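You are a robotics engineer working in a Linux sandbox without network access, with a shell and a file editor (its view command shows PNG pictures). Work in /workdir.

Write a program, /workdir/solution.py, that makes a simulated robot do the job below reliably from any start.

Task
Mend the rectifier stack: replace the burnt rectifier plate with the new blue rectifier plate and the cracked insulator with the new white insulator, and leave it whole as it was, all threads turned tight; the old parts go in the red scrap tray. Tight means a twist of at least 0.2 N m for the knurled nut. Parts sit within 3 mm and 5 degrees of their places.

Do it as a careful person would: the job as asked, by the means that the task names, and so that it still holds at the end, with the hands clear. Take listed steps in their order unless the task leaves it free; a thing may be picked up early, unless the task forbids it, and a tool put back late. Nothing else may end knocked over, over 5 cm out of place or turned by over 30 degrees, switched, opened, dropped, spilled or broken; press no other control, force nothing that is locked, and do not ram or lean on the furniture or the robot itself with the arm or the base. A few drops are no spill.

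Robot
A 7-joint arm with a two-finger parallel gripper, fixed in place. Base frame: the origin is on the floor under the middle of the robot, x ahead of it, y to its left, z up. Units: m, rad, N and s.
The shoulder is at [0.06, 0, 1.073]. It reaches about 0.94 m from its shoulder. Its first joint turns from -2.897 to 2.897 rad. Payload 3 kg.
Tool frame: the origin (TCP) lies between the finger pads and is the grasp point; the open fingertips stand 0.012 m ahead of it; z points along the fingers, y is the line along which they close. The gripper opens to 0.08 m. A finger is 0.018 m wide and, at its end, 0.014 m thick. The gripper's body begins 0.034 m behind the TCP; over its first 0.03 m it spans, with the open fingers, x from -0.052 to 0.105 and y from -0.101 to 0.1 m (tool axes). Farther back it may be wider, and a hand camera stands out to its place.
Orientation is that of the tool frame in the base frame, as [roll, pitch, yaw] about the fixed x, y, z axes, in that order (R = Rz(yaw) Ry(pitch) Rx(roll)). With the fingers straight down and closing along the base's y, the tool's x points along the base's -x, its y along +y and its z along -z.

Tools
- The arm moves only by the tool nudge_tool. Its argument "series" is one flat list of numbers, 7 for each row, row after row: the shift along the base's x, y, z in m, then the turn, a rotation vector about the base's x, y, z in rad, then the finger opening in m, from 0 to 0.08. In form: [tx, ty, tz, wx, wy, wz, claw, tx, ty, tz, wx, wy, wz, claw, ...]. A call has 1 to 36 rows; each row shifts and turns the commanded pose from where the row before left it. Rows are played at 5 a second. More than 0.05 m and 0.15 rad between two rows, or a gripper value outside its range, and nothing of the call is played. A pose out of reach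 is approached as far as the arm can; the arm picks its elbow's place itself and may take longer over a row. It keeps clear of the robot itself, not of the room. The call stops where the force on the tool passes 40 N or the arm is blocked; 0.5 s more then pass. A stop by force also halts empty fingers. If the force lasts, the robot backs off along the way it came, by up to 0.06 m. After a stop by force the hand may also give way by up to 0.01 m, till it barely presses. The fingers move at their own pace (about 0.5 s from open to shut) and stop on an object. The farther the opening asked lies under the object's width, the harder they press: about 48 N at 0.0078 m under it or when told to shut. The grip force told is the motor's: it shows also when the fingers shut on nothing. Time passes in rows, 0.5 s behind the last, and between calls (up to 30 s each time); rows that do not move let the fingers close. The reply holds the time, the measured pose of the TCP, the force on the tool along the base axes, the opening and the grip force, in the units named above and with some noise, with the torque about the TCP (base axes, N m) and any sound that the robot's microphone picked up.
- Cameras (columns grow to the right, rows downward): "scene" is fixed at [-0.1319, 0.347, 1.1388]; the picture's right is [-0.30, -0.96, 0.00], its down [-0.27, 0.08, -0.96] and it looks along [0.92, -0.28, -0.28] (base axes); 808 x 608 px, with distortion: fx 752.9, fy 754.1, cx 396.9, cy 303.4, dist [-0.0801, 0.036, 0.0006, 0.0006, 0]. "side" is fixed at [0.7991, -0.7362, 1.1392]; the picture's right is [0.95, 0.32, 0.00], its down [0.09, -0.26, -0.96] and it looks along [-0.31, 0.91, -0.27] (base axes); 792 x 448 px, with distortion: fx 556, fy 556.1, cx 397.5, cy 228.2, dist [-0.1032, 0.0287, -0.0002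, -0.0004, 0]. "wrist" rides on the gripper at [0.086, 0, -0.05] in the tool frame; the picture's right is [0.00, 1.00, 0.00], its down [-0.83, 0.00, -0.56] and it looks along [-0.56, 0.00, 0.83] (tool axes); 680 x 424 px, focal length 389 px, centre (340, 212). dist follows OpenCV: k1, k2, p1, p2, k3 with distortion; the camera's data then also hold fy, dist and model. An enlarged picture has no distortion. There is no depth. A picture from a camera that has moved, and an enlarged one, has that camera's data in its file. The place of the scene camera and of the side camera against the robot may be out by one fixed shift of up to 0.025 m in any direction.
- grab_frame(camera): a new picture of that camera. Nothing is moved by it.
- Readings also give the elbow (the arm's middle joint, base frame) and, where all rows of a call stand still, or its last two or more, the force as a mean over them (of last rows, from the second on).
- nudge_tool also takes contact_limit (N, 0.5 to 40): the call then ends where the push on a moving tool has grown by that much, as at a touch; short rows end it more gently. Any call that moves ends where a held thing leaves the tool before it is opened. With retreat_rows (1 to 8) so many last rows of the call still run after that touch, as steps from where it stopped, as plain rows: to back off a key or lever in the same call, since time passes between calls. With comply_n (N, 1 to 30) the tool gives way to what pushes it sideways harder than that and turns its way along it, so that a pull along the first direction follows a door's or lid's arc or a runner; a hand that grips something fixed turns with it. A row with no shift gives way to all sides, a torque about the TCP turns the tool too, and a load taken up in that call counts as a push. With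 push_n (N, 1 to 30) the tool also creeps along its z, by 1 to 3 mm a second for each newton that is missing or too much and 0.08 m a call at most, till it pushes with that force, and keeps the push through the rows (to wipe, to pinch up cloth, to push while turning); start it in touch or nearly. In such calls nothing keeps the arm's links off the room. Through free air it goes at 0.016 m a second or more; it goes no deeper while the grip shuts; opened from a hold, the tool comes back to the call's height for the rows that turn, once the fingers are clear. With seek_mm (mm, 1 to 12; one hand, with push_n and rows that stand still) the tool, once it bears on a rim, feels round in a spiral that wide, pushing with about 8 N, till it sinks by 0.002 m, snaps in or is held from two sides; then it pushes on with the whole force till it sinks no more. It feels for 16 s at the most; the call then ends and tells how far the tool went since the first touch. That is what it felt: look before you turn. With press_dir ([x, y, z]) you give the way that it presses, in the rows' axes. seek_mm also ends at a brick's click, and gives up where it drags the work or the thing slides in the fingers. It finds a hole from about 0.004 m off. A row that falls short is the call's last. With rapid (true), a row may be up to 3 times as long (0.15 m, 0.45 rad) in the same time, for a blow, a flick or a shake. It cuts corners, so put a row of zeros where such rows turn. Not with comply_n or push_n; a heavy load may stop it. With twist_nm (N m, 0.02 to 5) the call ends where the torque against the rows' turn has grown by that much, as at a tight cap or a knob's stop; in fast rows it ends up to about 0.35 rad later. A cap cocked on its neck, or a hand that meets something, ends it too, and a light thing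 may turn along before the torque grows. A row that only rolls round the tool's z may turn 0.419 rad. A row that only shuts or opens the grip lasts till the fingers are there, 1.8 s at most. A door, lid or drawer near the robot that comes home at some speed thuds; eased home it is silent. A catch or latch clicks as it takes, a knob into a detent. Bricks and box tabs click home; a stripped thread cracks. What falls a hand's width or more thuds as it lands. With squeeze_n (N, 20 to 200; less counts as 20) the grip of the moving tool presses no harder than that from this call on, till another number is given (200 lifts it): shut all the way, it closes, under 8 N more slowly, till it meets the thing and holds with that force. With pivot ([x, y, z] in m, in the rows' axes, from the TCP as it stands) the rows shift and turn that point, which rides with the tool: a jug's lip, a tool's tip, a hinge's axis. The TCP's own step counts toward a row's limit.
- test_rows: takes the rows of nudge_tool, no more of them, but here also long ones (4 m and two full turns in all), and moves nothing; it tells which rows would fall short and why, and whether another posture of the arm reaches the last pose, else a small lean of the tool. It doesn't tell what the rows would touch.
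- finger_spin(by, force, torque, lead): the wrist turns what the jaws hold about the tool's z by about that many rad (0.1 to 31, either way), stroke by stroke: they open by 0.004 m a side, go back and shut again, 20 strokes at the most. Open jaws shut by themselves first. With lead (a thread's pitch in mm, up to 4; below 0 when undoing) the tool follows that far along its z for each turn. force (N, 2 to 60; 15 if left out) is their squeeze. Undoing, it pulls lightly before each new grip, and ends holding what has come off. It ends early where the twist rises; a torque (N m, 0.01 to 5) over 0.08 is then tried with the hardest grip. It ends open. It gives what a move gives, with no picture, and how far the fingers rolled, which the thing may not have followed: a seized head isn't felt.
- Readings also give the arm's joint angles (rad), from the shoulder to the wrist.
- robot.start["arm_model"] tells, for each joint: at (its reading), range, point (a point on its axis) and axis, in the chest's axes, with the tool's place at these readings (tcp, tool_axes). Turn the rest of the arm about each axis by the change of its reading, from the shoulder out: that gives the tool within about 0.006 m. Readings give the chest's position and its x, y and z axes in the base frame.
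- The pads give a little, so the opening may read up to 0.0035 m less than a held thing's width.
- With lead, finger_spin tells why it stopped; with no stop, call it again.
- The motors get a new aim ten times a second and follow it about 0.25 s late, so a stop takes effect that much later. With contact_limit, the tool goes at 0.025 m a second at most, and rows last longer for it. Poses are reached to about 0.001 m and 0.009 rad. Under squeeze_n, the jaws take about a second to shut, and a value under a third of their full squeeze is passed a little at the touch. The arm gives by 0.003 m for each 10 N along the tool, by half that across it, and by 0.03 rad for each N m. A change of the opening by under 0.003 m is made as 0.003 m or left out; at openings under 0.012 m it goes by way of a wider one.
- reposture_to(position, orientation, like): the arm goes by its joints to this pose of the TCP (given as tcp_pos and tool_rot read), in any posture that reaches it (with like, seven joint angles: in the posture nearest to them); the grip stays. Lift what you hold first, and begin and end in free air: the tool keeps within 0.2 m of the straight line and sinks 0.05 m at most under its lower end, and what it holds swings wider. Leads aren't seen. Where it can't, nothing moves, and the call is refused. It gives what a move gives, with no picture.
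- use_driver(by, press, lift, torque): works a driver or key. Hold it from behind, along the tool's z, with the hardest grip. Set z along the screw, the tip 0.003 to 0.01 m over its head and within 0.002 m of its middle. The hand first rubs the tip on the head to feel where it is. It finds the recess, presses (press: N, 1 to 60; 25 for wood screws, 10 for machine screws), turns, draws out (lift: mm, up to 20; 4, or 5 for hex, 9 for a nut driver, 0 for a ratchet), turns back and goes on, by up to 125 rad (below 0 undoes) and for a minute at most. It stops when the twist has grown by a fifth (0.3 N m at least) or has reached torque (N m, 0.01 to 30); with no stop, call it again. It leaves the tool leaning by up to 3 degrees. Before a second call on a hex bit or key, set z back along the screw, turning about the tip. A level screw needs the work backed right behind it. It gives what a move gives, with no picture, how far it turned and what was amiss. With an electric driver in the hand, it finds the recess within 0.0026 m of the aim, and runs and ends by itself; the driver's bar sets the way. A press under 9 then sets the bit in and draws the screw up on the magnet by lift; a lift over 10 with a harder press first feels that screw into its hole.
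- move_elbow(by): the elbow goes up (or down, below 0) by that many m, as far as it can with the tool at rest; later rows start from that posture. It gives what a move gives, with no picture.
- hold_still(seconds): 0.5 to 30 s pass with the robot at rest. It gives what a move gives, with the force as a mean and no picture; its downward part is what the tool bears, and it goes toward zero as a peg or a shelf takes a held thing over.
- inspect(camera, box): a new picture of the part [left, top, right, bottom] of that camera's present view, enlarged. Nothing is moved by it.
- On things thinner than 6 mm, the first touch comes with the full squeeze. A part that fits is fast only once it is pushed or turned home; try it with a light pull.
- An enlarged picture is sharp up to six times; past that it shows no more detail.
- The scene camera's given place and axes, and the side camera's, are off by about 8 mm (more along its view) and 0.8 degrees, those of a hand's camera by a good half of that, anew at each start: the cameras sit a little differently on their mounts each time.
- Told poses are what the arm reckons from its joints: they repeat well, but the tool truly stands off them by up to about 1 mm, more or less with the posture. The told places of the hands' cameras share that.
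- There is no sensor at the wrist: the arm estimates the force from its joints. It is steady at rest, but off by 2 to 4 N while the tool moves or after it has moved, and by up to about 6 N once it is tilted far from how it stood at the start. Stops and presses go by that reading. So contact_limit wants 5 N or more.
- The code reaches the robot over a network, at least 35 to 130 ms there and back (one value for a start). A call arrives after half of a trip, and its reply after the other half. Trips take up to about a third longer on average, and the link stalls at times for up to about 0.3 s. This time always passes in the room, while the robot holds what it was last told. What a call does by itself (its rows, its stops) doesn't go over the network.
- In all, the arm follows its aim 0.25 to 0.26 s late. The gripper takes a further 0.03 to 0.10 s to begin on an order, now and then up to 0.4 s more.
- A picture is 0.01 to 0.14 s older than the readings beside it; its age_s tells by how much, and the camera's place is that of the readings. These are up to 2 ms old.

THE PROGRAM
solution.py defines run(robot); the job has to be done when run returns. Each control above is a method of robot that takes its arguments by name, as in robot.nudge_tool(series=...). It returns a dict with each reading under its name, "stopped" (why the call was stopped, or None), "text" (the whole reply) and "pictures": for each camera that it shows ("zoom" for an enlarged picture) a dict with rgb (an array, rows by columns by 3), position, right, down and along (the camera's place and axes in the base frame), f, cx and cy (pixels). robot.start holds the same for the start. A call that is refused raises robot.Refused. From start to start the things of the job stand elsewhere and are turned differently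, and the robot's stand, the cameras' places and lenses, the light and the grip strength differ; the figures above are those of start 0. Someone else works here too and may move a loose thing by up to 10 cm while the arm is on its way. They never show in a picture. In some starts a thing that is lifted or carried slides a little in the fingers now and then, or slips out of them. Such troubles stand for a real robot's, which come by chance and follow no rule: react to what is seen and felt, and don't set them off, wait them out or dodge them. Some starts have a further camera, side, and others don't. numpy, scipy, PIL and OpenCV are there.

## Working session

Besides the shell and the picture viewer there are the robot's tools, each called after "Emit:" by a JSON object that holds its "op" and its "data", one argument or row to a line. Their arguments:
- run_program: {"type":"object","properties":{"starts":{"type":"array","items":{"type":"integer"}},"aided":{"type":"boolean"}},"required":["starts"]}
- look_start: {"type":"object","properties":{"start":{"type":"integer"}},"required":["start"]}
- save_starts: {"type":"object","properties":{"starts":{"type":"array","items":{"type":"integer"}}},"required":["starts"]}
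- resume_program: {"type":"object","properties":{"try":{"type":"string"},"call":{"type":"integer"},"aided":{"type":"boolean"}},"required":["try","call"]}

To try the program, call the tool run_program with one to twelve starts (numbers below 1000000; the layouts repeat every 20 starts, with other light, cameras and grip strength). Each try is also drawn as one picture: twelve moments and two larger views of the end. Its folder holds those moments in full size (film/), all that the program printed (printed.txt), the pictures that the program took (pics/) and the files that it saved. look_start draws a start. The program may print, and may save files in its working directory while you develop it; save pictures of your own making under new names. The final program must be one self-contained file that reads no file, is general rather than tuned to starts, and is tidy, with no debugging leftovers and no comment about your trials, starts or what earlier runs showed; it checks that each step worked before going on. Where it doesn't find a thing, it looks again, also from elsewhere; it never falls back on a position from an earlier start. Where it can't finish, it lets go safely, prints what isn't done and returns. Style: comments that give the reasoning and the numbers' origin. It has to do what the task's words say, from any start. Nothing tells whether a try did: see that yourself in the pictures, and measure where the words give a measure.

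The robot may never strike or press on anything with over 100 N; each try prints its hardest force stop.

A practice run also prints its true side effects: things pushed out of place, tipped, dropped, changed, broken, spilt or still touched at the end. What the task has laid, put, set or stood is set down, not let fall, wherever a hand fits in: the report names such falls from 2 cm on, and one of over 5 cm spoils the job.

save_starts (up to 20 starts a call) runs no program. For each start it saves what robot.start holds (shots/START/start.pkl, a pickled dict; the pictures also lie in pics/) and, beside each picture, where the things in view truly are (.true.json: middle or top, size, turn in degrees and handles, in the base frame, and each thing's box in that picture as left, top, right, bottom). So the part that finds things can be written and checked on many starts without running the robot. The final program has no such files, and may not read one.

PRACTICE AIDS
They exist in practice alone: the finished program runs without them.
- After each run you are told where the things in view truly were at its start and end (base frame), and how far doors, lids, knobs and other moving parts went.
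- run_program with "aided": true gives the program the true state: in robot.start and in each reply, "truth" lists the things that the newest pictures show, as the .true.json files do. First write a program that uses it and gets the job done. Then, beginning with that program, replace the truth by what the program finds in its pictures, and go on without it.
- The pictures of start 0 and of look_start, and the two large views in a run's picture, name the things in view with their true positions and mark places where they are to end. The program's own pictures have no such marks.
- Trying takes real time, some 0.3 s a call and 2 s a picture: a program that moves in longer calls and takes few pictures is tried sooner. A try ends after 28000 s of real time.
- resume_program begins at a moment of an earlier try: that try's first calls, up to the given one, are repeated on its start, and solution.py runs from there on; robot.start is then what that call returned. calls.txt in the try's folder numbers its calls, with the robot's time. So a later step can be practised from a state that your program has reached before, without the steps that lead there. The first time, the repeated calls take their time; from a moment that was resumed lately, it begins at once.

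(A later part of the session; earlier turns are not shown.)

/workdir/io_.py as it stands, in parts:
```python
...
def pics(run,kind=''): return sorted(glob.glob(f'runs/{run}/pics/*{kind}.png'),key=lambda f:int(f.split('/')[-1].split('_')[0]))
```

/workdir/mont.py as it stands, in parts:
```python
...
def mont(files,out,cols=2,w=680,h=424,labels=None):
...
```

```bash
cd /workdir; cat t4.py; cat explib.py; cat e3.py; cat lay.py; cat io_.py; cat mont.py; cat pr.sh
```

```text
from t2 import *
from mont import mont
from scipy.optimize import minimize
from scipy.ndimage import map_coordinates
def edges(v):
    if not hasattr(v,'E'):
        im=cv2.GaussianBlur(v.rgb.astype(np.float32),(0,0),1.2)
        g=(cv2.Sobel(im,-1,1,0)+1j*cv2.Sobel(im,-1,0,1))/8
        s=np.sqrt((abs(g)**2).sum(-1))+1e-6
        v.E=(g**2).sum(-1)/s/(s+2.5)
    return v.E
ANG=np.arange(64)*2*np.pi/64
def outline(v,prof,top):
    prof=np.array(prof)*MM
    out=np.stack([np.cos(ANG),np.sin(ANG),0*ANG],-1); tan=np.cross(UP,out)
    pts=prof[1:-1,0,None,None]*out+prof[1:-1,1,None,None]*UP
    st=np.diff(prof,axis=0); nor=-st[:,1,None,None]*out+st[:,0,None,None]*UP
    sight=v.place-top-pts
    seen=((nor[:-1]*sight).sum(-1)>0)*1+((nor[1:]*sight).sum(-1)>0)
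    k=seen>0
    return pts[k],np.broadcast_to(tan,pts.shape)[k],1/seen[k]
def score(v,prof,top):
    pts,tan,w=outline(v,prof,top)
    uv=v.project(top+pts); d=v.project(top+pts+tan*1e-4)-uv; d=d[:,1]-1j*d[:,0]; d/=abs(d)
    return np.average((map_coordinates(edges(v),uv.T[::-1],order=1)*d.conj()**2).real,weights=w)
def fit(v,prof,top,dof=2,grid=True):
    if grid:
        g=np.arange(-1.2,1.21,.2)*MM
        top=max((top+[a,b,0] for a in g for b in g),key=lambda p:score(v,prof,p))
    B=np.array([[1,0,0],[0,1,0],unit(top-v.place)*6])[:dof]*MM
    r=minimize(lambda x:-score(v,prof,top+x@B),np.zeros(dof),method='Nelder-Mead',options=dict(initial_simplex=np.vstack([np.zeros(dof),.15*np.eye(dof)]),xatol=.01,fatol=1e-3))
    return top+r.x@B,-r.fun
def rp(R,H,b,ci,co): return [(b,-H),(b,-ci),(b+ci,0),(R-co,0),(R,-co),(R,-H+co),(R-co,-H)]
def pp(R,H,b,ci,co,m1,m2): p=rp(R,H,b,ci,co); return p[:3]+[(m1,0),(m2,0)]+p[3:]
def draw(v,prof,top):
    im=v.rgb[...,::-1].copy()
    for u in v.project(top+outline(v,prof,top)[0]): cv2.circle(im,tuple(np.round(u).astype(int)),1,(0,255,0),-1)
    return im
if __name__=='__main__':
  run='005_start1'
  W=[load(f) for f in pics(run,'wrist')[1:8]]; m=calib(W)
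  def V(n): return View(load(f'runs/{run}/pics/{n:03d}_zoom.png'),m)
  def tcp(v): t=View(v.picture); return t.place+t.axes@[0,0.086*.8267-.05*.5627,0.086*.5627+.05*.8267]
  ims=[]
  for name,f,par,obs in (('spacer',rp,[11,8,4.3,.8,.5],[(147,[430.3,479.3,748.3]),(134,[464.9,639.4,826.6]),(140,-5)]),('lug',rp,[11,8,4.3,.8,.5],[(109,[464.4,539.8,748.3]),(95,[464.4,639.8,843.6]),(101,-5)]),
     ('crack',rp,[15,8,4.3,.8,.5],[(89,[609,580.3,752.3]),(75,[464.4,639.6,851.6]),(81,-5)]),('nut',rp,[12.3,10,3.25,.05,.7],[(70,[405.4,538.6,755.3]),(23,[464.1,639.2,866.8]),(62,-4.4)]),
     ('plate',pp,[27,2.5,4.3,.6,.3,11.2,20],[(128,[575.5,469.3,749.3]),(114,[464.4,639.4,835.6]),(120,-4)])):
    par=np.array(par,float); O=[]
    for n,p in obs:
        v=V(n)
        if np.isscalar(p): p=ring(v,tcp(v)+[0,0,p*MM],[par[2]*MM,par[0]*MM],.004,.0002)[0]; d=3
        else: p=np.array(p)*MM; d=2
        O.append([v,fit(v,f(*par),p,d)[0],d])
    for it in range(4):
        for k in range(len(par)):
            c=[par+np.eye(len(par))[k]*e for e in np.arange(-.3,.31,.03)*(4 if k==1 else 1)]
            par=max([q for q in c if q.min()>0.01],key=lambda q:sum(score(v,f(*q),p) for v,p,d in O))
        for o in O: o[1]=fit(o[0],f(*par),o[1],o[2])[0]
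    print(name,par,[((p-(tcp(v) if d==3 else 0))*1e3,round(score(v,f(*par),p),2)) for v,p,d in O])
    ims.append(draw(O[2][0],f(*par),O[2][1]))
  mont(ims[:3]+ims[4:],'v/a.png',2,680,424)
  ims=[]
  for k in (2,3,4):
    v=View(W[k],m); im=v.rgb[...,::-1].copy()
    for (u0,u1,v0,v1,z0,z1) in((-120,40,-47.5,47.5,4,18),(-106,-54,-32,32,18,52),(-98,-62,-22,22,52,64),(95,195,-100,60,0,28)):
        C=np.array([[a,b,c] for a in(u0,u1) for b in(v0,v1) for c in(z0,z1)])*MM+[.4643,.6392,.7403]; uv=np.round(v.project(C)).astype(int)
        for i in range(8):
            for b in(1,2,4):
                if i&b: cv2.line(im,tuple(uv[i]),tuple(uv[i^b]),(0,255,0),1)
    ims.append(im)
  mont(ims+[cv2.imread('shots/11/pics/000_scene.png')[0:140,160:380]],'v/b.png',2,680,424)
import numpy as np, cv2, pickle, time
T0=time.time()
from scipy.spatial.transform import Rotation as Ro
def down(a): return Ro.from_euler('z',a)*Ro.from_euler('xyz',[np.pi,0,np.pi])
class X:
    def __init__(s,robot):
        s.robot=robot; s.r=robot.start; s.g=0.08; s.n=0
    def pose(s): return np.array(s.r['tcp_pos']),Ro.from_euler('xyz',s.r['tool_rot'])
    def call(s,name,tag='',**k):
        r=getattr(s.robot,name)(**k); s.n+=1
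        if 'tcp_pos' in r:
            s.r=r
            extra=[l for l in r['text'].split('\n') if l.split(':')[0] not in ('t','tcp_pos','tool_rot','force','torque','grip_width','finger_force','joint angles','elbow','chest position','chest axes',"joints allow a turn about the tool's z of")]
            print(s.n,name[:5],tag,'RT',round(time.time()-T0),r['t'],r['tcp_pos'],r['tool_rot'],'F',r['force'],r['torque'],'g',r['grip_width'],r['finger_force'],'q',r['joint angles'][2],r['joint angles'][6],r['stopped'],extra)
        return r
    def rows(s,rows,tag='',**k): return s.call('nudge_tool',tag,series=[float(x) for r in rows for x in r],**k)
    def go(s,p,R,g=None,step=0.04,**k):
        if g is not None: s.g=g
        p0,R0=s.pose()
        d=np.array(p)-p0; w=(R*R0.inv()).as_rotvec()
        n=int(max(np.linalg.norm(d)/step,np.linalg.norm(w)/0.12))+1
        return s.rows([list(d/n)+list(w/n)+[s.g]]*n,str(np.round(p,4)),**k)
    def rel(s,d,w=(0,0,0),n=1,**k): return s.rows([list(np.array(d)/n)+list(np.array(w)/n)+[s.g]]*n,'rel'+str(d),**k)
    def grip(s,g,**k):
        s.g=g; return s.rows([[0]*6+[g]],'grip %g'%g,**k)
    def zoom(s,cam,p,half):
        c=s.robot.start['pictures'][cam] if cam!='wrist' else None
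        if c is None:
            P,R=s.pose(); q=R.inv().apply(np.array(p)-P)-[0.086,0,-0.05]
            z=q@[-0.5627,0,0.8267]; u=340+389*q[1]/z; v=212+389*(q@[-0.8267,0,-0.5627])/z; h=389*half/z; W,H=680,424
        else:
            q=np.array(p)-c['position']; z=q@c['along']; u=c['cx']+c['f']*(q@c['right'])/z; v=c['cy']+c['f']*(q@c['down'])/z; h=c['f']*half/z; H,W=c['rgb'].shape[:2]
        w=h*W/H; u=np.clip(u,w,W-w); v=np.clip(v,h,H-h)
        return s.call('inspect',camera=cam,box=[int(u-w),int(v-h),int(u+w),int(v+h)])
def things(r):
    T=r['truth']; return T['things'] if isinstance(T,dict) else T
def run(robot):
    x=X(robot); T=things(robot.start)
    nut=[t for t in T if t['name']=='knurled nut'][0]
    c=np.array(nut['centre']); ua=np.radians(nut['yaw']); a=ua+np.pi/2; R=down(a)
    if abs(c[0]-.711)<.002: c[:2]=[0.7106,0.1237]
    def U(u,v,z): return np.array([c[0]+u*np.cos(ua)-v*np.sin(ua),c[1]+u*np.sin(ua)+v*np.cos(ua),z])
    def tr(n):
        r=x.call('grab_frame',camera='wrist');print('   TRUE',[(t['name'],t['centre'],t['yaw'],t['tilt']) for t in things(r) if n in t['name'] and 'centre' in t])
    def at(p,z): return np.array([p[0],p[1],z])
    def held(): P,_=x.pose(); x.zoom('wrist',P-[0,0,0.008],0.022)
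    x.go(U(-0.03,-0.15,1.08),R); tr('xx')
    for (u,v,z,da,tilt) in [(0,-0.03,.97,0,0),(0,0,.94,0.9,0),(0,0,.94,-0.9,0),(0,-0.05,.94,0,.35),(0,0.02,.95,0,-.25),(0,0,.90,0,0)]:
        x.go(U(u,v,z),down(a+da)*Ro.from_euler('y',-tilt)); tr('xx'); x.zoom('wrist',at(c,.85),0.04)
    mid=a+(x.r['joint angles'][6]+0.785)
    S=2.4
    x.go(at(c,.89),down(mid-S),g=0.036); x.go(at(c,.868),down(mid-S))
    x.rows([[0]*6+[0.036]],squeeze_n=40)
    k=12
    for i in range(12):
        dz=2*S/2/np.pi*0.001
        x.g=0
        try: x.rows([[0]*7]+[[0,0,dz/k,0,0,2*S/k,0]]*k,'undo')
        except robot.Refused as e:
            print('REFUSED',e); x.rows([[0]*7]+[[0,0,0,0,0,2*S/k,0]]*k+[[0,0,dz,0,0,0,0]],'undo')
        if i>=6:
            z=x.r['tcp_pos'][2]
            r=x.rel([0,0,0.003]); 
            if r['tcp_pos'][2]-z>0.0018: break
            x.rel([0,0,-0.003])
        x.rows([[0]*6+[0.034]]+[[0,0,0,0,0,-2*S/k,0.034]]*k,'back')
        if i%3==0: tr('nut')
    x.g=0
    x.rel([0,0,0.02],n=4,contact_limit=10); tr('nut')
    HI=0.91
    x.go(at(c,HI),R); held()
    def put(p,z,w,R=R):
        x.go(at(p,HI),R); x.go(at(p,z+0.006),R); x.go(at(p,z-0.003),R,step=0.001,contact_limit=5)
        x.grip(w+0.012); x.go(at(p,z+0.04),R); tr('xx');x.zoom('wrist',at(p,.748),0.035); x.go(at(p,HI),R)
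    def take(p,z,w,n):
        x.go(at(p,HI),R,g=w+0.014); x.go(at(p,max(z+0.04,0.89 if z>.8 else 0)),R); tr(n);x.zoom('wrist',at(p,z),0.035)
        x.go(at(p,z),R,step=0.01,contact_limit=10); x.grip(0); x.go(at(p,HI),R,step=0.01); tr(n); held()
    park={'nut':U(-0.06,-0.10,0),'lug':U(-0.0,-0.10,0),'plate':U(0.11,-0.17,0),'spacer':U(-0.035,-0.16,0)}
    put(park['nut'],.74+.0163,.025)
    take(c,.8435+.013,.03,'crack'); put(U(.145,-0.06,0),.744+.013,.03)
    take(c,.8355+.013,.022,'red t'); put(park['lug'],.753,.022)
    take(c,.8265+.013,.054,'blue'); put(park['plate'],.753,.054)
    take(c,.8185+.013,.022,'spacer'); put(park['spacer'],.753,.022)
    take(c,.8095+.013,.054,'burnt'); x.zoom('side',at(c,.84),0.05); put(U(.145,0.0,0),.757,.05,down(a-1.2))
    x.go(at(c,.89),R); tr('xx'); x.zoom('wrist',at(c,.85),0.03); x.zoom('scene',at(c,.84),0.04); x.go(at(c,HI),R)
    def on(z,w,n):
        x.go(at(c,HI),R); x.go(at(c,.883),R); tr(n); held()
        r=x.go(at(c,z-0.003),R,step=0.002,contact_limit=6)
        if r['tcp_pos'][2]>z+0.002:
            x.zoom('side',at(c,.85),0.04); tr(n)
            r=x.rows([[0]*7]*3,'seek',push_n=5,seek_mm=3)
            if r['tcp_pos'][2]>z+0.002: x.rel([0,0,z-0.003-r['tcp_pos'][2]],n=25,contact_limit=6)
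        x.grip(w+0.012); x.go(at(c,.89),R); tr(n); x.zoom('wrist',at(c,z),0.035); x.go(at(c,HI),R)
    newp=[t for t in T if t['name'][:4]=='blue' and t['centre'][2]<.75][0]['centre']
    newi=[t for t in T if t['name'][:4]=='whit'][0]['centre']
    take(newp,.753,.054,'blue'); on(.8095+.013,.054,'blue')
    take(park['spacer'],.753,.022,'spacer'); on(.8185+.013,.022,'spacer')
    take(park['plate'],.753,.054,'blue'); on(.8265+.013,.054,'blue')
    take(park['lug'],.753,.022,'red t'); on(.8355+.013,.022,'red t')
    take(newi,.753,.03,'white'); on(.8435+.013,.03,'white')
    take(park['nut'],.7563,.025,'nut')
    x.go(at(c,HI),down(mid+S)); x.go(at(c,.886),down(mid+S)); held()
    x.go(at(c,.868),down(mid+S),step=0.001,contact_limit=5); tr('nut'); x.zoom('side',at(c,.86),0.04)
    for i in range(12):
        x.g=0
        r=x.rows([[0]*7]+[[0,0,-dz/k,0,0,-2*S/k,0]]*k,'do',twist_nm=0.35)
        tr('nut')
        if r['stopped']: break
        x.rows([[0]*6+[0.034]]+[[0,0,0,0,0,2*S/k,0.034]]*k,'back')
    x.call('hold_still',seconds=0.5)
    x.grip(0.036); x.call('hold_still',seconds=0.5)
    x.call('finger_spin',by=1.0,force=40,torque=0.4); tr('')
    x.rel([0,0,0.06],n=3); x.go(at(c,.92),R); tr(''); x.zoom('side',at(c,.84),0.05)
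import json,pickle,numpy as np,sys
def truth(s):
    th={}
    for c in ['scene','side','wrist']:
        try: T=json.load(open(f'shots/{s}/pics/000_{c}.true.json'))['things']
        except: continue
        for t in T: th[(t['name'],tuple(t.get('centre',t.get('top'))))]=t
    return list(th.values())
if __name__=='__main__':
  for s in map(int,sys.argv[1:]):
    L=truth(s)
    n=[t for t in L if t['name']=='knurled nut'][0]
    o=np.array(n['centre'][:2]);a=np.radians(n['yaw']);R=np.array([[np.cos(a),np.sin(a)],[-np.sin(a),np.cos(a)]])
    u=lambda p:np.round(R@(np.array(p[:2])-o),3).tolist()
    print(s,o,n['yaw'],'r=%.3f'%np.hypot(o[0]-.06,o[1]),'sh',u([.06,0]),[(t['name'][:9],u(t.get('centre',t.get('top'))),t['yaw']-n['yaw']) for t in L if np.hypot(*u(t.get('centre',t.get('top'))))>.02 and t['name'] not in('red scrap tray','grey power unit')])
import cv2,json,glob,numpy as np
def load(f):
    d=json.load(open(f[:-4]+'.json')); d['rgb']=cv2.imread(f)[...,::-1].copy(); return d
def pics(run,kind=''): return sorted(glob.glob(f'runs/{run}/pics/*{kind}.png'),key=lambda f:int(f.split('/')[-1].split('_')[0]))
import cv2,sys,numpy as np,os
def mont(files,out,cols=2,w=680,h=424,labels=None):
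    ims=[]
    for i,f in enumerate(files):
        im=cv2.imread(f) if isinstance(f,str) else f
        s=min(w/im.shape[1],h/im.shape[0]); im=cv2.resize(im,None,fx=s,fy=s,interpolation=cv2.INTER_AREA if s<1 else cv2.INTER_CUBIC)
        c=np.zeros((h,w,3),np.uint8); c[:min(h,im.shape[0]),:min(w,im.shape[1])]=im[:h,:w]
        lab=labels[i] if labels else (os.path.basename(f) if isinstance(f,str) else str(i))
        cv2.putText(c,lab,(4,14),0,.45,(0,255,255),1); ims.append(c)
    while len(ims)%cols: ims.append(np.zeros((h,w,3),np.uint8))
    cv2.imwrite(out,np.vstack([np.hstack(ims[i:i+cols]) for i in range(0,len(ims),cols)]))
if __name__=='__main__':
    mont(sys.argv[5:],sys.argv[1],int(sys.argv[2]),int(sys.argv[3]),int(sys.argv[4]))
#!/bin/bash
sed -e "s/'mean force: \[[^]]*\]'//; s/; the commanded pose is now the measured one//g; s/ nudge//; s/ None//; s/ \[\]//; s/, / /g" $1 | grep -v "TRUE$" 
```

```bash
cd /workdir; ls runs runs/005_start1 src; python lay.py $(seq 0 19); ./pr.sh runs/005_start1/printed.txt | cut -c1-220 | head -120
```

```text
runs:
002_start0
003_start0
004_start0
005_start0
005_start1

runs/005_start1:
calls.txt
film
film.png
pics
printed.txt
solution.py

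src:
0 [0.711 0.124] -45.0 r=0.663 sh [-0.373, -0.548] [('blue rect', [0.03, -0.183], -29.0), ('white ins', [-0.211, -0.061], -59.0), ('scrap', [0.145, -0.021], 0.0)]
1 [0.465 0.64 ] 0.0 r=0.757 sh [-0.405, -0.64] [('blue rect', [-0.103, -0.194], -49.0), ('white ins', [-0.134, -0.098], -106.0), ('scrap', [0.145, -0.02], 0.0)]
2 [0.675 0.159] -45.0 r=0.635 sh [-0.322, -0.547] [('blue rect', [-0.04, -0.153], -55.0), ('white ins', [-0.19, -0.097], 222.0), ('scrap', [0.146, -0.02], 0.0)]
3 [0.64  0.195] -45.0 r=0.612 sh [-0.272, -0.548] [('blue rect', [-0.073, -0.199], -36.0), ('white ins', [0.048, -0.127], 59.0), ('scrap', [0.145, -0.021], 0.0), ('round red', [0.3, -0.215], 100.0)]
4 [0.711 0.265] -45.0 r=0.703 sh [-0.273, -0.648] [('blue rect', [-0.105, -0.193], 113.0), ('white ins', [-0.156, -0.053], 134.0), ('scrap', [0.145, -0.021], 0.0)]
5 [ 0.54  -0.465] -90.0 r=0.668 sh [-0.465, -0.48] [('blue rect', [0.04, -0.18], 132.0), ('white ins', [0.018, -0.107], -71.0), ('scrap', [0.145, -0.02], 0.0)]
6 [0.817 0.23 ] -45.0 r=0.791 sh [-0.373, -0.698] [('blue rect', [-0.016, -0.12], -5.0), ('white ins', [-0.116, -0.194], -23.0), ('scrap', [0.145, -0.021], 0.0)]
7 [0.711 0.124] -45.0 r=0.663 sh [-0.373, -0.548] [('blue rect', [-0.188, 0.047], 19.0), ('white ins', [-0.156, -0.025], 61.0), ('scrap', [-0.033, -0.12], -93.0)]
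8 [0.711 0.124] -45.0 r=0.663 sh [-0.373, -0.548] [('blue rect', [-0.082, -0.208], 161.0), ('white ins', [-0.199, -0.021], 25.0), ('scrap', [0.145, -0.021], 0.0)]
9 [0.746 0.159] -45.0 r=0.704 sh [-0.373, -0.598] [('blue rect', [0.057, -0.159], -95.0), ('white ins', [-0.168, 0.019], 65.0), ('scrap', [0.145, -0.021], 0.0), ('round red', [0.3, -0.215], 100.0)]
10 [0.711 0.194] -45.0 r=0.679 sh [-0.323, -0.598] [('blue rect', [0.074, -0.153], -87.0), ('white ins', [-0.058, -0.098], -118.0), ('scrap', [0.144, -0.02], 0.0)]
11 [0.605 0.159] -45.0 r=0.568 sh [-0.273, -0.498] [('blue rect', [0.041, -0.178], 203.0), ('white ins', [-0.183, -0.078], 140.0), ('scrap', [0.144, -0.02], 0.0), ('leaflet', [-0.014, 0.198], 2.0)]
12 [0.675 0.23 ] -45.0 r=0.657 sh [-0.272, -0.598] [('blue rect', [-0.139, -0.127], 1.0), ('white ins', [-0.194, -0.064], 83.0), ('scrap', [0.146, -0.02], 0.0)]
13 [0.465 0.64 ] 0.0 r=0.757 sh [-0.405, -0.64] [('blue rect', [-0.193, 0.012], -82.0), ('white ins', [-0.012, -0.093], -37.0), ('scrap', [0.145, -0.02], 0.0)]
14 [0.711 0.124] -45.0 r=0.663 sh [-0.373, -0.548] [('blue rect', [-0.221, -0.016], -13.0), ('white ins', [0.084, -0.163], -26.0), ('scrap', [0.145, -0.021], 0.0)]
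15 [0.711 0.124] -45.0 r=0.663 sh [-0.373, -0.548] [('blue rect', [-0.204, -0.043], 103.0), ('white ins', [-0.069, -0.104], 93.0), ('scrap', [0.145, -0.021], 0.0)]
16 [0.64  0.265] -45.0 r=0.638 sh [-0.223, -0.598] [('blue rect', [-0.049, -0.103], 149.0), ('white ins', [-0.153, -0.235], 190.0), ('scrap', [0.145, -0.021], 0.0), ('round red', [0.3, -0.215], 100.0), ('large bro', [0.366, -0.215], 200.0)]
17 [0.675 0.159] -45.0 r=0.635 sh [-0.322, -0.547] [('blue rect', [0.002, -0.135], 183.0), ('white ins', [-0.142, -0.112], 130.0), ('scrap', [0.145, -0.019], 0.0)]
18 [0.746 0.301] -45.0 r=0.749 sh [-0.272, -0.698] [('blue rect', [-0.0, -0.201], 118.0), ('white ins', [-0.205, -0.133], 24.0), ('scrap', [0.145, -0.021], 0.0)]
19 [0.781 0.194] -45.0 r=0.747 sh [-0.373, -0.647] [('blue rect', [-0.183, -0.192], 34.0), ('white ins', [-0.058, -0.143], 167.0), ('scrap', [0.145, -0.019], 0.0)]
1 [0.435 0.49  1.08 ] RT 2 4.2 [0.4345 0.4901 1.0798] [3.141 -0.002 -1.567] F [0.0 0.7 0.0] [-0.18 0.0 -0.07] g 0.0799 0.0 q -0.127 -0.675
3 [0.465 0.61  0.97 ] RT 4 6.7 [0.4654 0.6097 0.9705] [-3.14 0.002 -1.576] F [0.3 1.9 -0.2] [-0.3 0.01 -0.03] g 0.0799 0.1 q -0.075 -0.607
6 [0.465 0.64  0.94 ] RT 6 9.2 [0.4659 0.6405 0.9404] [3.14 -0.004 -0.665] F [0.5 1.2 -0.1] [-0.14 -0.01 -0.03] g 0.0799 0.0 q 0.061 -1.447
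9 [0.465 0.64  0.94 ] RT 9 13.4 [0.4642 0.6407 0.9399] [3.138 0.004 -2.476] F [1.8 1.2 0.1] [0.0 0.16 -0.01] g 0.0799 0.1 q -0.234 0.255
12 [0.465 0.59  0.94 ] RT 12 16.1 [0.4638 0.5905 0.9401] [-3.134 0.353 -1.566] F [1.7 0.7 -1.7] [-0.06 0.15 -0.2] g 0.0799 0.0 q 0.079 -0.857
15 [0.465 0.66  0.95 ] RT 13 18.4 [0.4657 0.6513 0.9484] [-3.142 -0.18 -1.576] F [0.9 1.7 1.1] [-0.16 0.14 -0.04] g 0.0799 0.1 q -0.077 -0.538 ['out of reach approached as far as the arm can: row 6 (row 6: the arm is str
18 [0.465 0.64  0.9  ] RT 15 20.6 [0.4649 0.6411 0.8996] [3.141 -0.007 -1.567] F [1.3 0.5 0.0] [0.03 0.16 0.09] g 0.0799 0.1 q -0.084 -0.595
21 [0.465 0.64  0.89 ] RT 18 25.3 [0.4645 0.6386 0.8898] [3.14 0.0 2.496] F [0.5 1.6 0.1] [-0.2 0.13 0.02] g 0.036 0.0 q -0.44 1.475
22 [0.465 0.64  0.868] RT 19 26.3 [0.4658 0.6402 0.8685] [-3.14 0.002 2.506] F [1.7 0.7 -2.8] [-0.13 0.1 -0.03] g 0.036 0.1 q -0.426 1.464
23  RT 19 27.1 [0.4656 0.64 0.8684] [-3.14 0.002 2.506] F [1.6 0.6 -2.7] [-0.12 0.09 -0.03] g 0.036 0.1 q -0.426 1.464
24 undo RT 46 30.6 [0.464 0.6394 0.8697] [-3.138 0.004 1.03] F [-2.2 -1.6 0.3] [-0.05 0.19 -0.06] g 0.0231 39.4 q 0.394 -3.002
25 back RT 52 34.4 [0.465 0.6405 0.8691] [-3.141 0.003 2.5] F [0.3 1.5 -0.7] [-0.24 0.14 0.0] g 0.0343 0.1 q -0.419 1.478
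   TRUE [('knurled nut' [0.465 0.64 0.86] -85.0 0)]
27 undo RT 73 38.0 [0.4645 0.6401 0.87] [-3.14 0.001 1.031] F [-5.0 0.0 -0.5] [-0.23 -0.04 -0.05] g 0.0238 39.2 q 0.412 -2.997
28 back RT 81 42.1 [0.4652 0.6401 0.8707] [3.139 0.002 2.498] F [0.0 0.8 -0.4] [0.01 0.07 -0.12] g 0.034 0.0 q -0.428 1.475
29 undo RT 109 45.5 [0.4645 0.64 0.8716] [-3.141 0.002 1.028] F [-1.5 2.9 -0.6] [-0.14 0.14 -0.08] g 0.0238 38.8 q 0.396 -2.997
30 back RT 115 48.9 [0.4652 0.64 0.8719] [3.142 0.005 2.496] F [1.3 1.4 -1.2] [-0.2 0.21 -0.16] g 0.034 0.2 q -0.403 1.489
31 undo RT 143 52.4 [0.4643 0.6398 0.8724] [-3.138 0.002 1.026] F [-3.7 -0.6 -0.7] [-0.02 -0.03 0.05] g 0.0231 38.5 q 0.394 -2.998
32 back RT 152 56.2 [0.465 0.6401 0.8734] [3.14 0.0 2.496] F [0.7 0.7 -0.9] [-0.04 -0.02 -0.08] g 0.034 0.0 q -0.408 1.482
   TRUE [('knurled nut' [0.465 0.64 0.862] 23.0 0)]
34 undo RT 180 59.8 [0.4647 0.6403 0.8741] [-3.138 0.003 1.028] F [-1.7 2.8 -0.5] [-0.04 0.12 0.03] g 0.0238 38.6 q 0.405 -2.998
35 back RT 186 63.2 [0.4658 0.64 0.8737] [-3.141 0.005 2.498] F [1.5 1.3 0.0] [-0.1 0.15 -0.01] g 0.034 0.1 q -0.405 1.485
36 undo RT 214 66.7 [0.4643 0.6399 0.875] [-3.138 0.002 1.026] F [-2.4 3.4 -0.4] [-0.18 0.13 0.03] g 0.0238 38.5 q 0.414 -2.993
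37 back RT 219 70.0 [0.4647 0.6401 0.8753] [3.14 0.002 2.504] F [-0.3 0.2 0.2] [0.01 -0.08 0.17] g 0.0337 0.1 q -0.396 1.482
38 undo RT 248 73.5 [0.4648 0.6401 0.8768] [-3.138 0.002 1.032] F [-2.1 1.8 -1.7] [0.08 0.11 -0.19] g 0.0231 39.5 q 0.422 -2.995
39 rel[0 0 0.003] RT 256 74.3 [0.4648 0.6401 0.8768] [-3.138 0.002 1.03] F [-1.0 3.7 -6.6] [0.11 0.06 -0.18] g 0.0231 38.7 q 0.422 -2.993
40 rel[0 0 -0.003] RT 264 75.1 [0.4647 0.6401 0.8768] [-3.138 0.002 1.026] F [-0.8 0.6 -1.5] [0.07 0.13 -0.15] g 0.0231 38.5 q 0.421 -2.99
41 back RT 268 78.7 [0.4655 0.6404 0.8764] [-3.14 0.002 2.506] F [2.1 0.9 0.1] [-0.02 0.19 -0.11] g 0.0343 0.1 q -0.419 1.47
   TRUE [('knurled nut' [0.465 0.64 0.865] 129.0 0)]
43 undo RT 294 82.3 [0.4647 0.6396 0.8777] [-3.14 0.005 1.025] F [-2.5 0.9 -0.5] [-0.1 0.01 -0.06] g 0.0238 39.5 q 0.4 -2.998
44 rel[0 0 0.003] RT 301 83.1 [0.4648 0.6402 0.88] [-3.14 0.007 1.021] F [-2.4 -0.6 -3.1] [-0.21 0.01 -0.13] g 0.0238 38.8 q 0.398 -2.997
45 rel[0 0 0.02] RT 307 84.6 [0.4654 0.6401 0.9005] [3.141 0.005 1.021] F [0.8 2.2 -1.2] [-0.21 0.09 -0.11] g 0.0238 39.2 q 0.407 -2.998
   TRUE [('knurled nut' [0.466 0.641 0.888] 45.0 0)]
47 [0.465 0.64  0.91 ] RT 313 89.8 [0.465 0.6401 0.9096] [3.142 0.0 -1.569] F [0.2 2.2 -1.8] [-0.37 -0.05 -0.02] g 0.0238 39.1 q -0.014 -0.571
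49 [0.405 0.54  0.91 ] RT 315 91.1 [0.4048 0.5396 0.9093] [-3.142 0.0 -1.566] F [1.8 1.1 -0.2] [-0.3 0.23 -0.08] g 0.0238 39.1 q -0.002 -0.572
50 [0.405  0.54   0.7623] RT 317 92.6 [0.4054 0.5409 0.7625] [-3.14 -0.002 -1.576] F [1.2 1.0 -1.0] [-0.13 0.07 -0.04] g 0.0238 39.1 q -0.012 -0.567
51 [0.405  0.54   0.7533] RT 319 94.7 [0.4054 0.5404 0.7595] [-3.14 -0.002 -1.578] F [0.8 1.7 0.8] [-0.2 0.12 0.01] g 0.0238 39.1 q -0.012 -0.567 stopped in row 7: the force on the tool changed by as much as was asked; t
52 grip 0.037 RT 320 95.7 [0.4054 0.5404 0.7595] [-3.14 -0.002 -1.578] F [0.9 1.8 0.5] [-0.21 0.12 0.01] g 0.037 0.0 q -0.012 -0.567
53 [0.405  0.54   0.7963] RT 321 96.7 [0.4054 0.5388 0.7961] [-3.14 -0.002 -1.567] F [1.8 1.0 -1.2] [-0.19 0.33 0.1] g 0.037 0.0 q -0.007 -0.572
56 [0.405 0.54  0.91 ] RT 322 98.2 [0.4048 0.5404 0.9111] [-3.14 -0.002 -1.569] F [0.4 0.7 -1.5] [-0.03 0.08 -0.19] g 0.037 0.0 q 0.009 -0.564
57 [0.465 0.64  0.91 ] RT 323 99.4 [0.4648 0.6404 0.9089] [3.133 0.0 -1.569] F [-0.2 0.5 -0.6] [0.01 0.04 0.04] g 0.0439 0.1 q 0.024 -0.56
58 [0.465  0.64   0.8965] RT 324 100.3 [0.4651 0.64 0.8971] [-3.135 0.003 -1.569] F [1.2 0.7 0.2] [0.19 0.06 0.05] g 0.0439 0.1 q 0.021 -0.555
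   TRUE [('cracked insulator' [0.465 0.64 0.847] 0.0 0)]
61 [0.465  0.64   0.8565] RT 326 103.7 [0.4659 0.6394 0.8569] [3.141 -0.003 -1.576] F [0.6 1.0 -0.7] [-0.23 0.04 -0.05] g 0.0439 0.0 q -0.009 -0.564
62 grip 0 RT 334 105.2 [0.4654 0.6395 0.8569] [3.14 -0.003 -1.576] F [-0.4 0.6 -0.6] [-0.26 0.15 -0.08] g 0.029 39.1 q -0.009 -0.564
63 [0.465 0.64  0.91 ] RT 341 107.1 [0.4654 0.6402 0.9104] [-3.138 0.002 -1.567] F [0.6 -0.4 -1.8] [0.06 0.06 -0.19] g 0.029 39.3 q -0.002 -0.567
   TRUE [('cracked insulator' [0.466 0.641 0.901] 1.0 1)]
66 [0.61 0.58 0.91] RT 343 108.8 [0.6093 0.5805 0.9103] [3.138 0.005 -1.574] F [0.0 0.4 1.0] [-0.05 0.0 0.0] g 0.029 39.0 q -0.003 -0.759
67 [0.61  0.58  0.763] RT 345 110.4 [0.6107 0.5795 0.763] [3.142 0.0 -1.571] F [1.3 0.2 -0.9] [-0.07 0.14 -0.02] g 0.029 38.7 q 0.003 -0.759
68 [0.61  0.58  0.754] RT 348 113.2 [0.6093 0.5805 0.7574] [3.142 0.0 -1.571] F [0.5 1.4 0.0] [-0.27 0.16 -0.02] g 0.029 39.0 q -0.003 -0.759 stopped in row 10: the force on the tool changed by as much as was asked; the 
69 grip 0.042 RT 349 114.3 [0.6093 0.5804 0.7574] [3.142 0.0 -1.571] F [0.4 1.5 -0.1] [-0.28 0.14 -0.01] g 0.0419 0.0 q -0.003 -0.759
70 [0.61  0.58  0.797] RT 349 115.3 [0.6103 0.5803 0.7975] [-3.14 0.0 -1.569] F [0.2 0.2 0.2] [0.1 -0.01 -0.03] g 0.0419 0.0 q 0.005 -0.757
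73 [0.61 0.58 0.91] RT 351 116.8 [0.6099 0.5792 0.9084] [3.142 -0.002 -1.569] F [1.8 0.6 -0.6] [-0.02 0.19 -0.01] g 0.0419 0.1 q 0.016 -0.756
74 [0.465 0.64  0.91 ] RT 351 118.2 [0.4651 0.6403 0.9105] [-3.138 -0.002 -1.571] F [1.3 0.1 -1.1] [0.04 -0.09 -0.06] g 0.036 0.0 q 0.047 -0.543
75 [0.465 0.64  0.89 ] RT 352 119.1 [0.4654 0.6404 0.8909] [3.136 0.005 -1.569] F [2.1 0.6 -0.4] [0.08 0.22 -0.07] g 0.036 0.0 q 0.054 -0.55
   TRUE [('red terminal lug' [0.465 0.627 0.839] -90.0 0)]
78 [0.465  0.64   0.8485] RT 355 121.7 [0.4646 0.6397 0.8481] [-3.14 0.0 -1.569] F [0.9 2.2 0.3] [-0.34 0.11 0.04] g 0.036 0.1 q 0.019 -0.555
79 grip 0 RT 358 122.7 [0.4644 0.6397 0.8477] [-3.14 0.0 -1.578] F [1.4 2.1 0.4] [-0.28 0.19 0.08] g 0.0205 39.4 q 0.019 -0.548
80 [0.465 0.64  0.91 ] RT 361 124.7 [0.4656 0.6397 0.9103] [3.138 -0.005 -1.569] F [1.8 1.0 -1.5] [-0.04 0.14 0.06] g 0.0205 39.4 q 0.028 -0.555
   TRUE [('red terminal lug' [0.466 0.627 0.902] -89.0 0)]
83 [0.465 0.54  0.91 ] RT 363 126.3 [0.4651 0.5401 0.9098] [-3.138 0.002 -1.567] F [0.5 0.5 -0.3] [-0.01 0.04 -0.15] g 0.0205 39.1 q 0.03 -0.632
84 [0.465 0.54  0.759] RT 365 127.8 [0.4646 0.5405 0.7593] [-3.138 0.004 -1.569] F [1.0 0.3 0.7] [-0.03 0.16 0.01] g 0.0205 39.1 q 0.014 -0.634
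85 [0.465 0.54  0.75 ] RT 368 130.7 [0.4647 0.5406 0.7525] [3.14 -0.004 -1.567] F [0.7 1.1 1.6] [-0.04 -0.02 0.05] g 0.0205 38.7 q 0.016 -0.634 stopped in row 10: the force on the tool changed by as much as was asked; th
86 grip 0.034 RT 369 131.7 [0.4646 0.5406 0.7525] [3.14 -0.004 -1.576] F [0.6 1.0 0.7] [-0.08 -0.01 0.01] g 0.0343 0.1 q 0.014 -0.627
87 [0.465 0.54  0.793] RT 369 132.8 [0.4649 0.539 0.7929] [3.14 -0.003 -1.567] F [-0.4 1.0 -0.3] [-0.08 -0.1 -0.1] g 0.0343 0.0 q 0.021 -0.634
90 [0.465 0.54  0.91 ] RT 371 134.2 [0.4654 0.5397 0.9095] [-3.14 0.001 -1.576] F [1.3 2.2 -1.0] [-0.29 0.3 -0.02] g 0.0343 0.2 q 0.038 -0.621
91 [0.465 0.64  0.91 ] RT 371 135.4 [0.4649 0.6405 0.9105] [-3.14 0.0 -1.567] F [1.1 1.9 -0.4] [-0.2 0.03 0.05] g 0.0683 0.1 q 0.059 -0.543
92 [0.465 0.64  0.89 ] RT 372 136.4 [0.4646 0.6402 0.8901] [-3.14 0.001 -1.567] F [0.6 1.7 -0.2] [-0.19 0.03 0.04] g 0.0683 0.0 q 0.061 -0.541
   TRUE [('blue rectifier plate' [0.465 0.64 0.78] 0.0 0) ('blue rectifier plate' [0.465 0.64 0.797] 0.0 0) ('blue rectifier plate' [0.362 0.446 0.744] -49.0 0) ('blue rectifier plate' [0.465 0.64 0.831] 0.0 0)]
95 [0.465  0.64   0.8395] RT 374 139.4 [0.4656 0.6405 0.8402] [3.138 0.003 -1.575] F [1.3 1.3 -0.6] [0.04 0.18 -0.03] g 0.0683 0.1 q 0.031 -0.552
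96 grip 0 RT 382 141.1 [0.4652 0.6403 0.8397] [3.136 0.004 -1.573] F [1.9 1.5 -0.3] [-0.02 0.21 -0.04] g 0.0528 39.0 q 0.031 -0.553
97 [0.465 0.64  0.91 ] RT 387 143.3 [0.4654 0.6399 0.9096] [3.14 -0.007 -1.572] F [1.1 1.3 -1.7] [-0.18 0.13 -0.15] g 0.0528 38.9 q 0.037 -0.546
   TRUE [('blue rectifier plate' [0.465 0.64 0.78] 0.0 0) ('blue rectifier plate' [0.465 0.64 0.797] 0.0 0) ('blue rectifier plate' [0.362 0.446 0.744] -49.0 0) ('blue rectifier plate' [0.466 0.64 0.901] 0.0 1)]
100 [0.575 0.47  0.91 ] RT 390 145.5 [0.5749 0.4702 0.9107] [-3.138 0.003 -1.573] F [0.6 1.7 -0.7] [-0.08 -0.07 -0.18] g 0.0528 38.3 q 0.021 -0.822
101 [0.575 0.47  0.759] RT 391 147.1 [0.5754 0.4696 0.7591] [-3.138 0.003 -1.573] F [1.2 0.6 -1.0] [0.02 0.21 -0.02] g 0.0528 38.6 q 0.002 -0.829
102 [0.575 0.47  0.75 ] RT 393 149.7 [0.5758 0.4699 0.7532] [3.14 -0.005 -1.564] F [0.1 -0.8 0.0] [0.09 0.06 -0.04] g 0.0528 38.7 q 0.003 -0.834 stopped in row 10: the force on the tool changed by as much as was asked; t
103 grip 0.066 RT 394 150.7 [0.5758 0.4699 0.7532] [3.14 -0.005 -1.564] F [0.2 -0.5 -0.4] [0.09 0.05 -0.05] g 0.0657 0.0 q 0.003 -0.834
104 [0.575 0.47  0.793] RT 394 151.6 [0.5742 0.4701 0.7928] [3.136 0.007 -1.573] F [1.4 0.6 -0.6] [-0.05 0.1 0.0] g 0.0657 0.1 q 0.012 -0.831
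107 [0.575 0.47  0.91 ] RT 396 153.1 [0.575 0.4702 0.9095] [-3.142 0.0 -1.573] F [0.8 0.6 -1.4] [-0.13 -0.02 -0.1] g 0.0657 0.1 q 0.023 -0.82
108 [0.465 0.64  0.91 ] RT 397 155.7 [0.4665 0.6388 0.9104] [-3.14 -0.002 -1.573] F [0.0 1.8 0.2] [-0.09 0.01 0.0] g 0.0356 0.1 q 0.075 -0.534
109 [0.465 0.64  0.89 ] RT 398 157.3 [0.4639 0.6411 0.8906] [-3.14 -0.002 -1.573] F [-0.6 1.5 -0.6] [-0.06 -0.07 0.05] g 0.0356 0.3 q 0.044 -0.541
   TRUE [('copper spacer' [0.465 0.64 0.789] 0.0 0) ('copper spacer' [0.465 0.64 0.806] 0.0 0) ('copper spacer' [0.466 0.64 0.823] 0.0 0)]
112 [0.465  0.64   0.8315] RT 400 160.5 [0.4652 0.6402 0.8317] [-3.14 -0.001 -1.564] F [0.3 1.3 -0.3] [-0.13 0.03 -0.1] g 0.0356 0.2 q 0.047 -0.548
113 grip 0 RT 403 161.5 [0.4651 0.6401 0.8314] [-3.14 -0.001 -1.564] F [0.3 1.3 -0.4] [-0.14 0.03 -0.1] g 0.0211 39.2 q 0.047 -0.548
114 [0.465 0.64  0.91 ] RT 405 163.8 [0.4658 0.6401 0.9105] [3.138 0.002 -1.569] F [0.7 1.6 -1.9] [-0.22 0.11 0.11] g 0.0211 39.3 q 0.061 -0.546
   TRUE [('copper spacer' [0.465 0.64 0.789] 0.0 0) ('copper spacer' [0.465 0.64 0.806] 0.0 0) ('copper spacer' [0.466 0.641 0.901] 0.0 0)]
117 [0.43 0.48 0.91] RT 408 165.8 [0.429 0.48 0.9093] [3.138 0.0 -1.569] F [-0.3 1.4 0.0] [-0.19 -0.05 -0.04] g 0.0211 39.1 q 0.073 -0.635
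118 [0.43  0.48  0.759] RT 409 167.2 [0.4301 0.48 0.7585] [-3.137 0.0 -1.578] F [0.6 0.8 0.0] [-0.06 0.02 -0.1] g 0.0211 38.9 q 0.031 -0.614
119 [0.43 0.48 0.75] RT 411 170.0 [0.4304 0.4801 0.7527] [-3.138 0.0 -1.569] F [0.9 2.9 0.5] [-0.26 0.1 -0.05] g 0.0211 38.5 q 0.033 -0.62 stopped in row 9: the force on the tool changed by as much as was asked; the comm
120 grip 0.034 RT 412 171.2 [0.4304 0.4801 0.7527] [-3.138 -0.002 -1.569] F [0.7 2.7 0.2] [-0.26 0.1 -0.04] g 0.034 0.1 q 0.033 -0.62
121 [0.43  0.48  0.793] RT 412 172.2 [0.4303 0.4795 0.7927] [3.138 0.003 -1.569] F [0.7 1.2 -1.0] [-0.17 0.13 -0.06] g 0.034 0.1 q 0.051 -0.63
124 [0.43 0.48 0.91] RT 414 173.7 [0.429 0.4796 0.91] [3.138 0.003 -1.569] F [0.3 1.2 -0.7] [-0.04 0.05 -0.02] g 0.034 0.0 q 0.08 -0.635
125 [0.465 0.64  0.91 ] RT 415 175.3 [0.4652 0.6412 0.9111] [-3.142 -0.002 -1.571] F [0.5 0.0 0.0] [0.0 -0.03 -0.09] g 0.068 0.2 q 0.098 -0.525
126 [0.465 0.64  0.89 ] RT 415 176.3 [0.4658 0.6394 0.8896] [-3.142 0.0 -1.571] F [1.6 0.5 -0.5] [-0.04 0.14 -0.21] g 0.068 0.2 q 0.061 -0.541
   TRUE [('burnt rectifier plate' [0.465 0.64 0.814] 0.0 0)]
129 [0.465  0.64   0.8225] RT 419 180.0 [0.4655 0.6405 0.8299] [-3.14 0.001 -1.571] F [-0.2 0.2 1.6] [0.01 0.14 -0.01] g 0.068 0.0 q 0.065 -0.536 stopped in row 7: the force on the tool changed by as much as was asked; t
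130 grip 0 RT 424 181.6 [0.4651 0.6406 0.8299] [-3.142 0.002 -1.576] F [-0.3 1.1 -0.1] [-0.02 0.06 -0.02] g 0.0512 39.1 q 0.065 -0.529
131 [0.465 0.64  0.91 ] RT 428 184.1 [0.4647 0.6396 0.91] [-3.136 -0.002 -1.57] F [0.3 0.7 -2.6] [-0.1 0.08 0.07] g 0.0512 38.7 q 0.075 -0.532
   TRUE [('burnt rectifier plate' [0.465 0.639 0.894] 16.0 1)]
135 [0.61 0.64 0.91] RT 432 186.4 [0.5527 0.638 0.9103] [-3.14 0.0 -2.297] F [-0.1 0.7 -1.5] [-0.13 0.02 -0.11] g 0.0512 39.1 q -0.03 0.063 ['out of reach approached as far as the arm can: row 7 (row 7: the arm is stretc
136 [0.61  0.64  0.763] RT 433 187.3 [0.5544 0.6369 0.9001] [-3.14 0.0 -2.328] F [1.0 1.0 -0.9] [-0.01 0.03 -0.03] g 0.0512 39.0 q -0.033 0.093 ['out of reach approached as far as the arm can: row 1 (row 1: the arm is st
Traceback (most recent call last):
  File "solution.py" line 84 in run
    take(c,.8095+.013,.054,'burnt'); x.zoom('side',at(c,.84),0.05); put(U(.145,0.0,0),.757,.05,down(a-1.2))
                                                                    ~~~^^^^^^^^^^^^^^^^^^^^^^^^^^^^^^^^^^^^
  File "solution.py" line 73 in put
    x.go(at(p,HI),R); x.go(at(p,z+0.006),R); x.go(at(p,z-0.003),R,step=0.001,contact_limit=5)
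                                             ~~~~^^^^^^^^^^^^^^^^^^^^^^^^^^^^^^^^^^^^^^^^^^^^
  File "solution.py" line 22 in go
    return s.rows([list(d/n)+list(w/n)+[s.g]]*n,str(np.round(p,4)),**k)
           ~~~~~~^^^^^^^^^^^^^^^^^^^^^^^^^^^^^^^^^^^^^^^^^^^^^^^^^^^^^^
  File "solution.py" line 16 in rows
    def rows(s,rows,tag='',**k): return s.call('nudge_tool',tag,series=[float(x) for r in rows for x in r],**k)
                                        ~~~~~~^^^^^^^^^^^^^^^^^^^^^^^^^^^^^^^^^^^^^^^^^^^^^^^^^^^^^^^^^^^^^^^^^
  File "solution.py" line 10 in call
    r=getattr(s.robot,name)(**k); s.n+=1
```

View /workdir/start0/pics/000_scene.png

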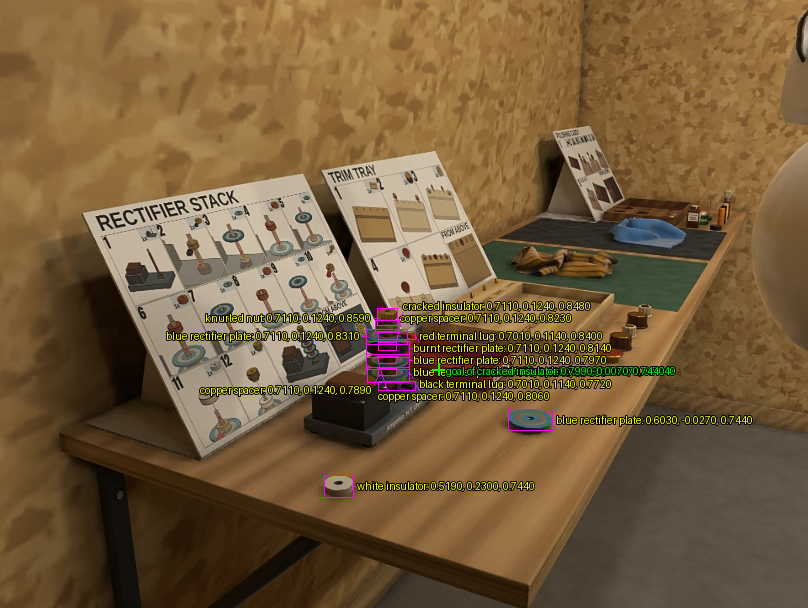

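```bash
cd /workdir; python - <<'E'
from io_ import *
from mont import mont
W=pics('005_start1','wrist')
mont(W[0:8],'v/a.png',3,560,350)
E
```

```text
(no output)
```

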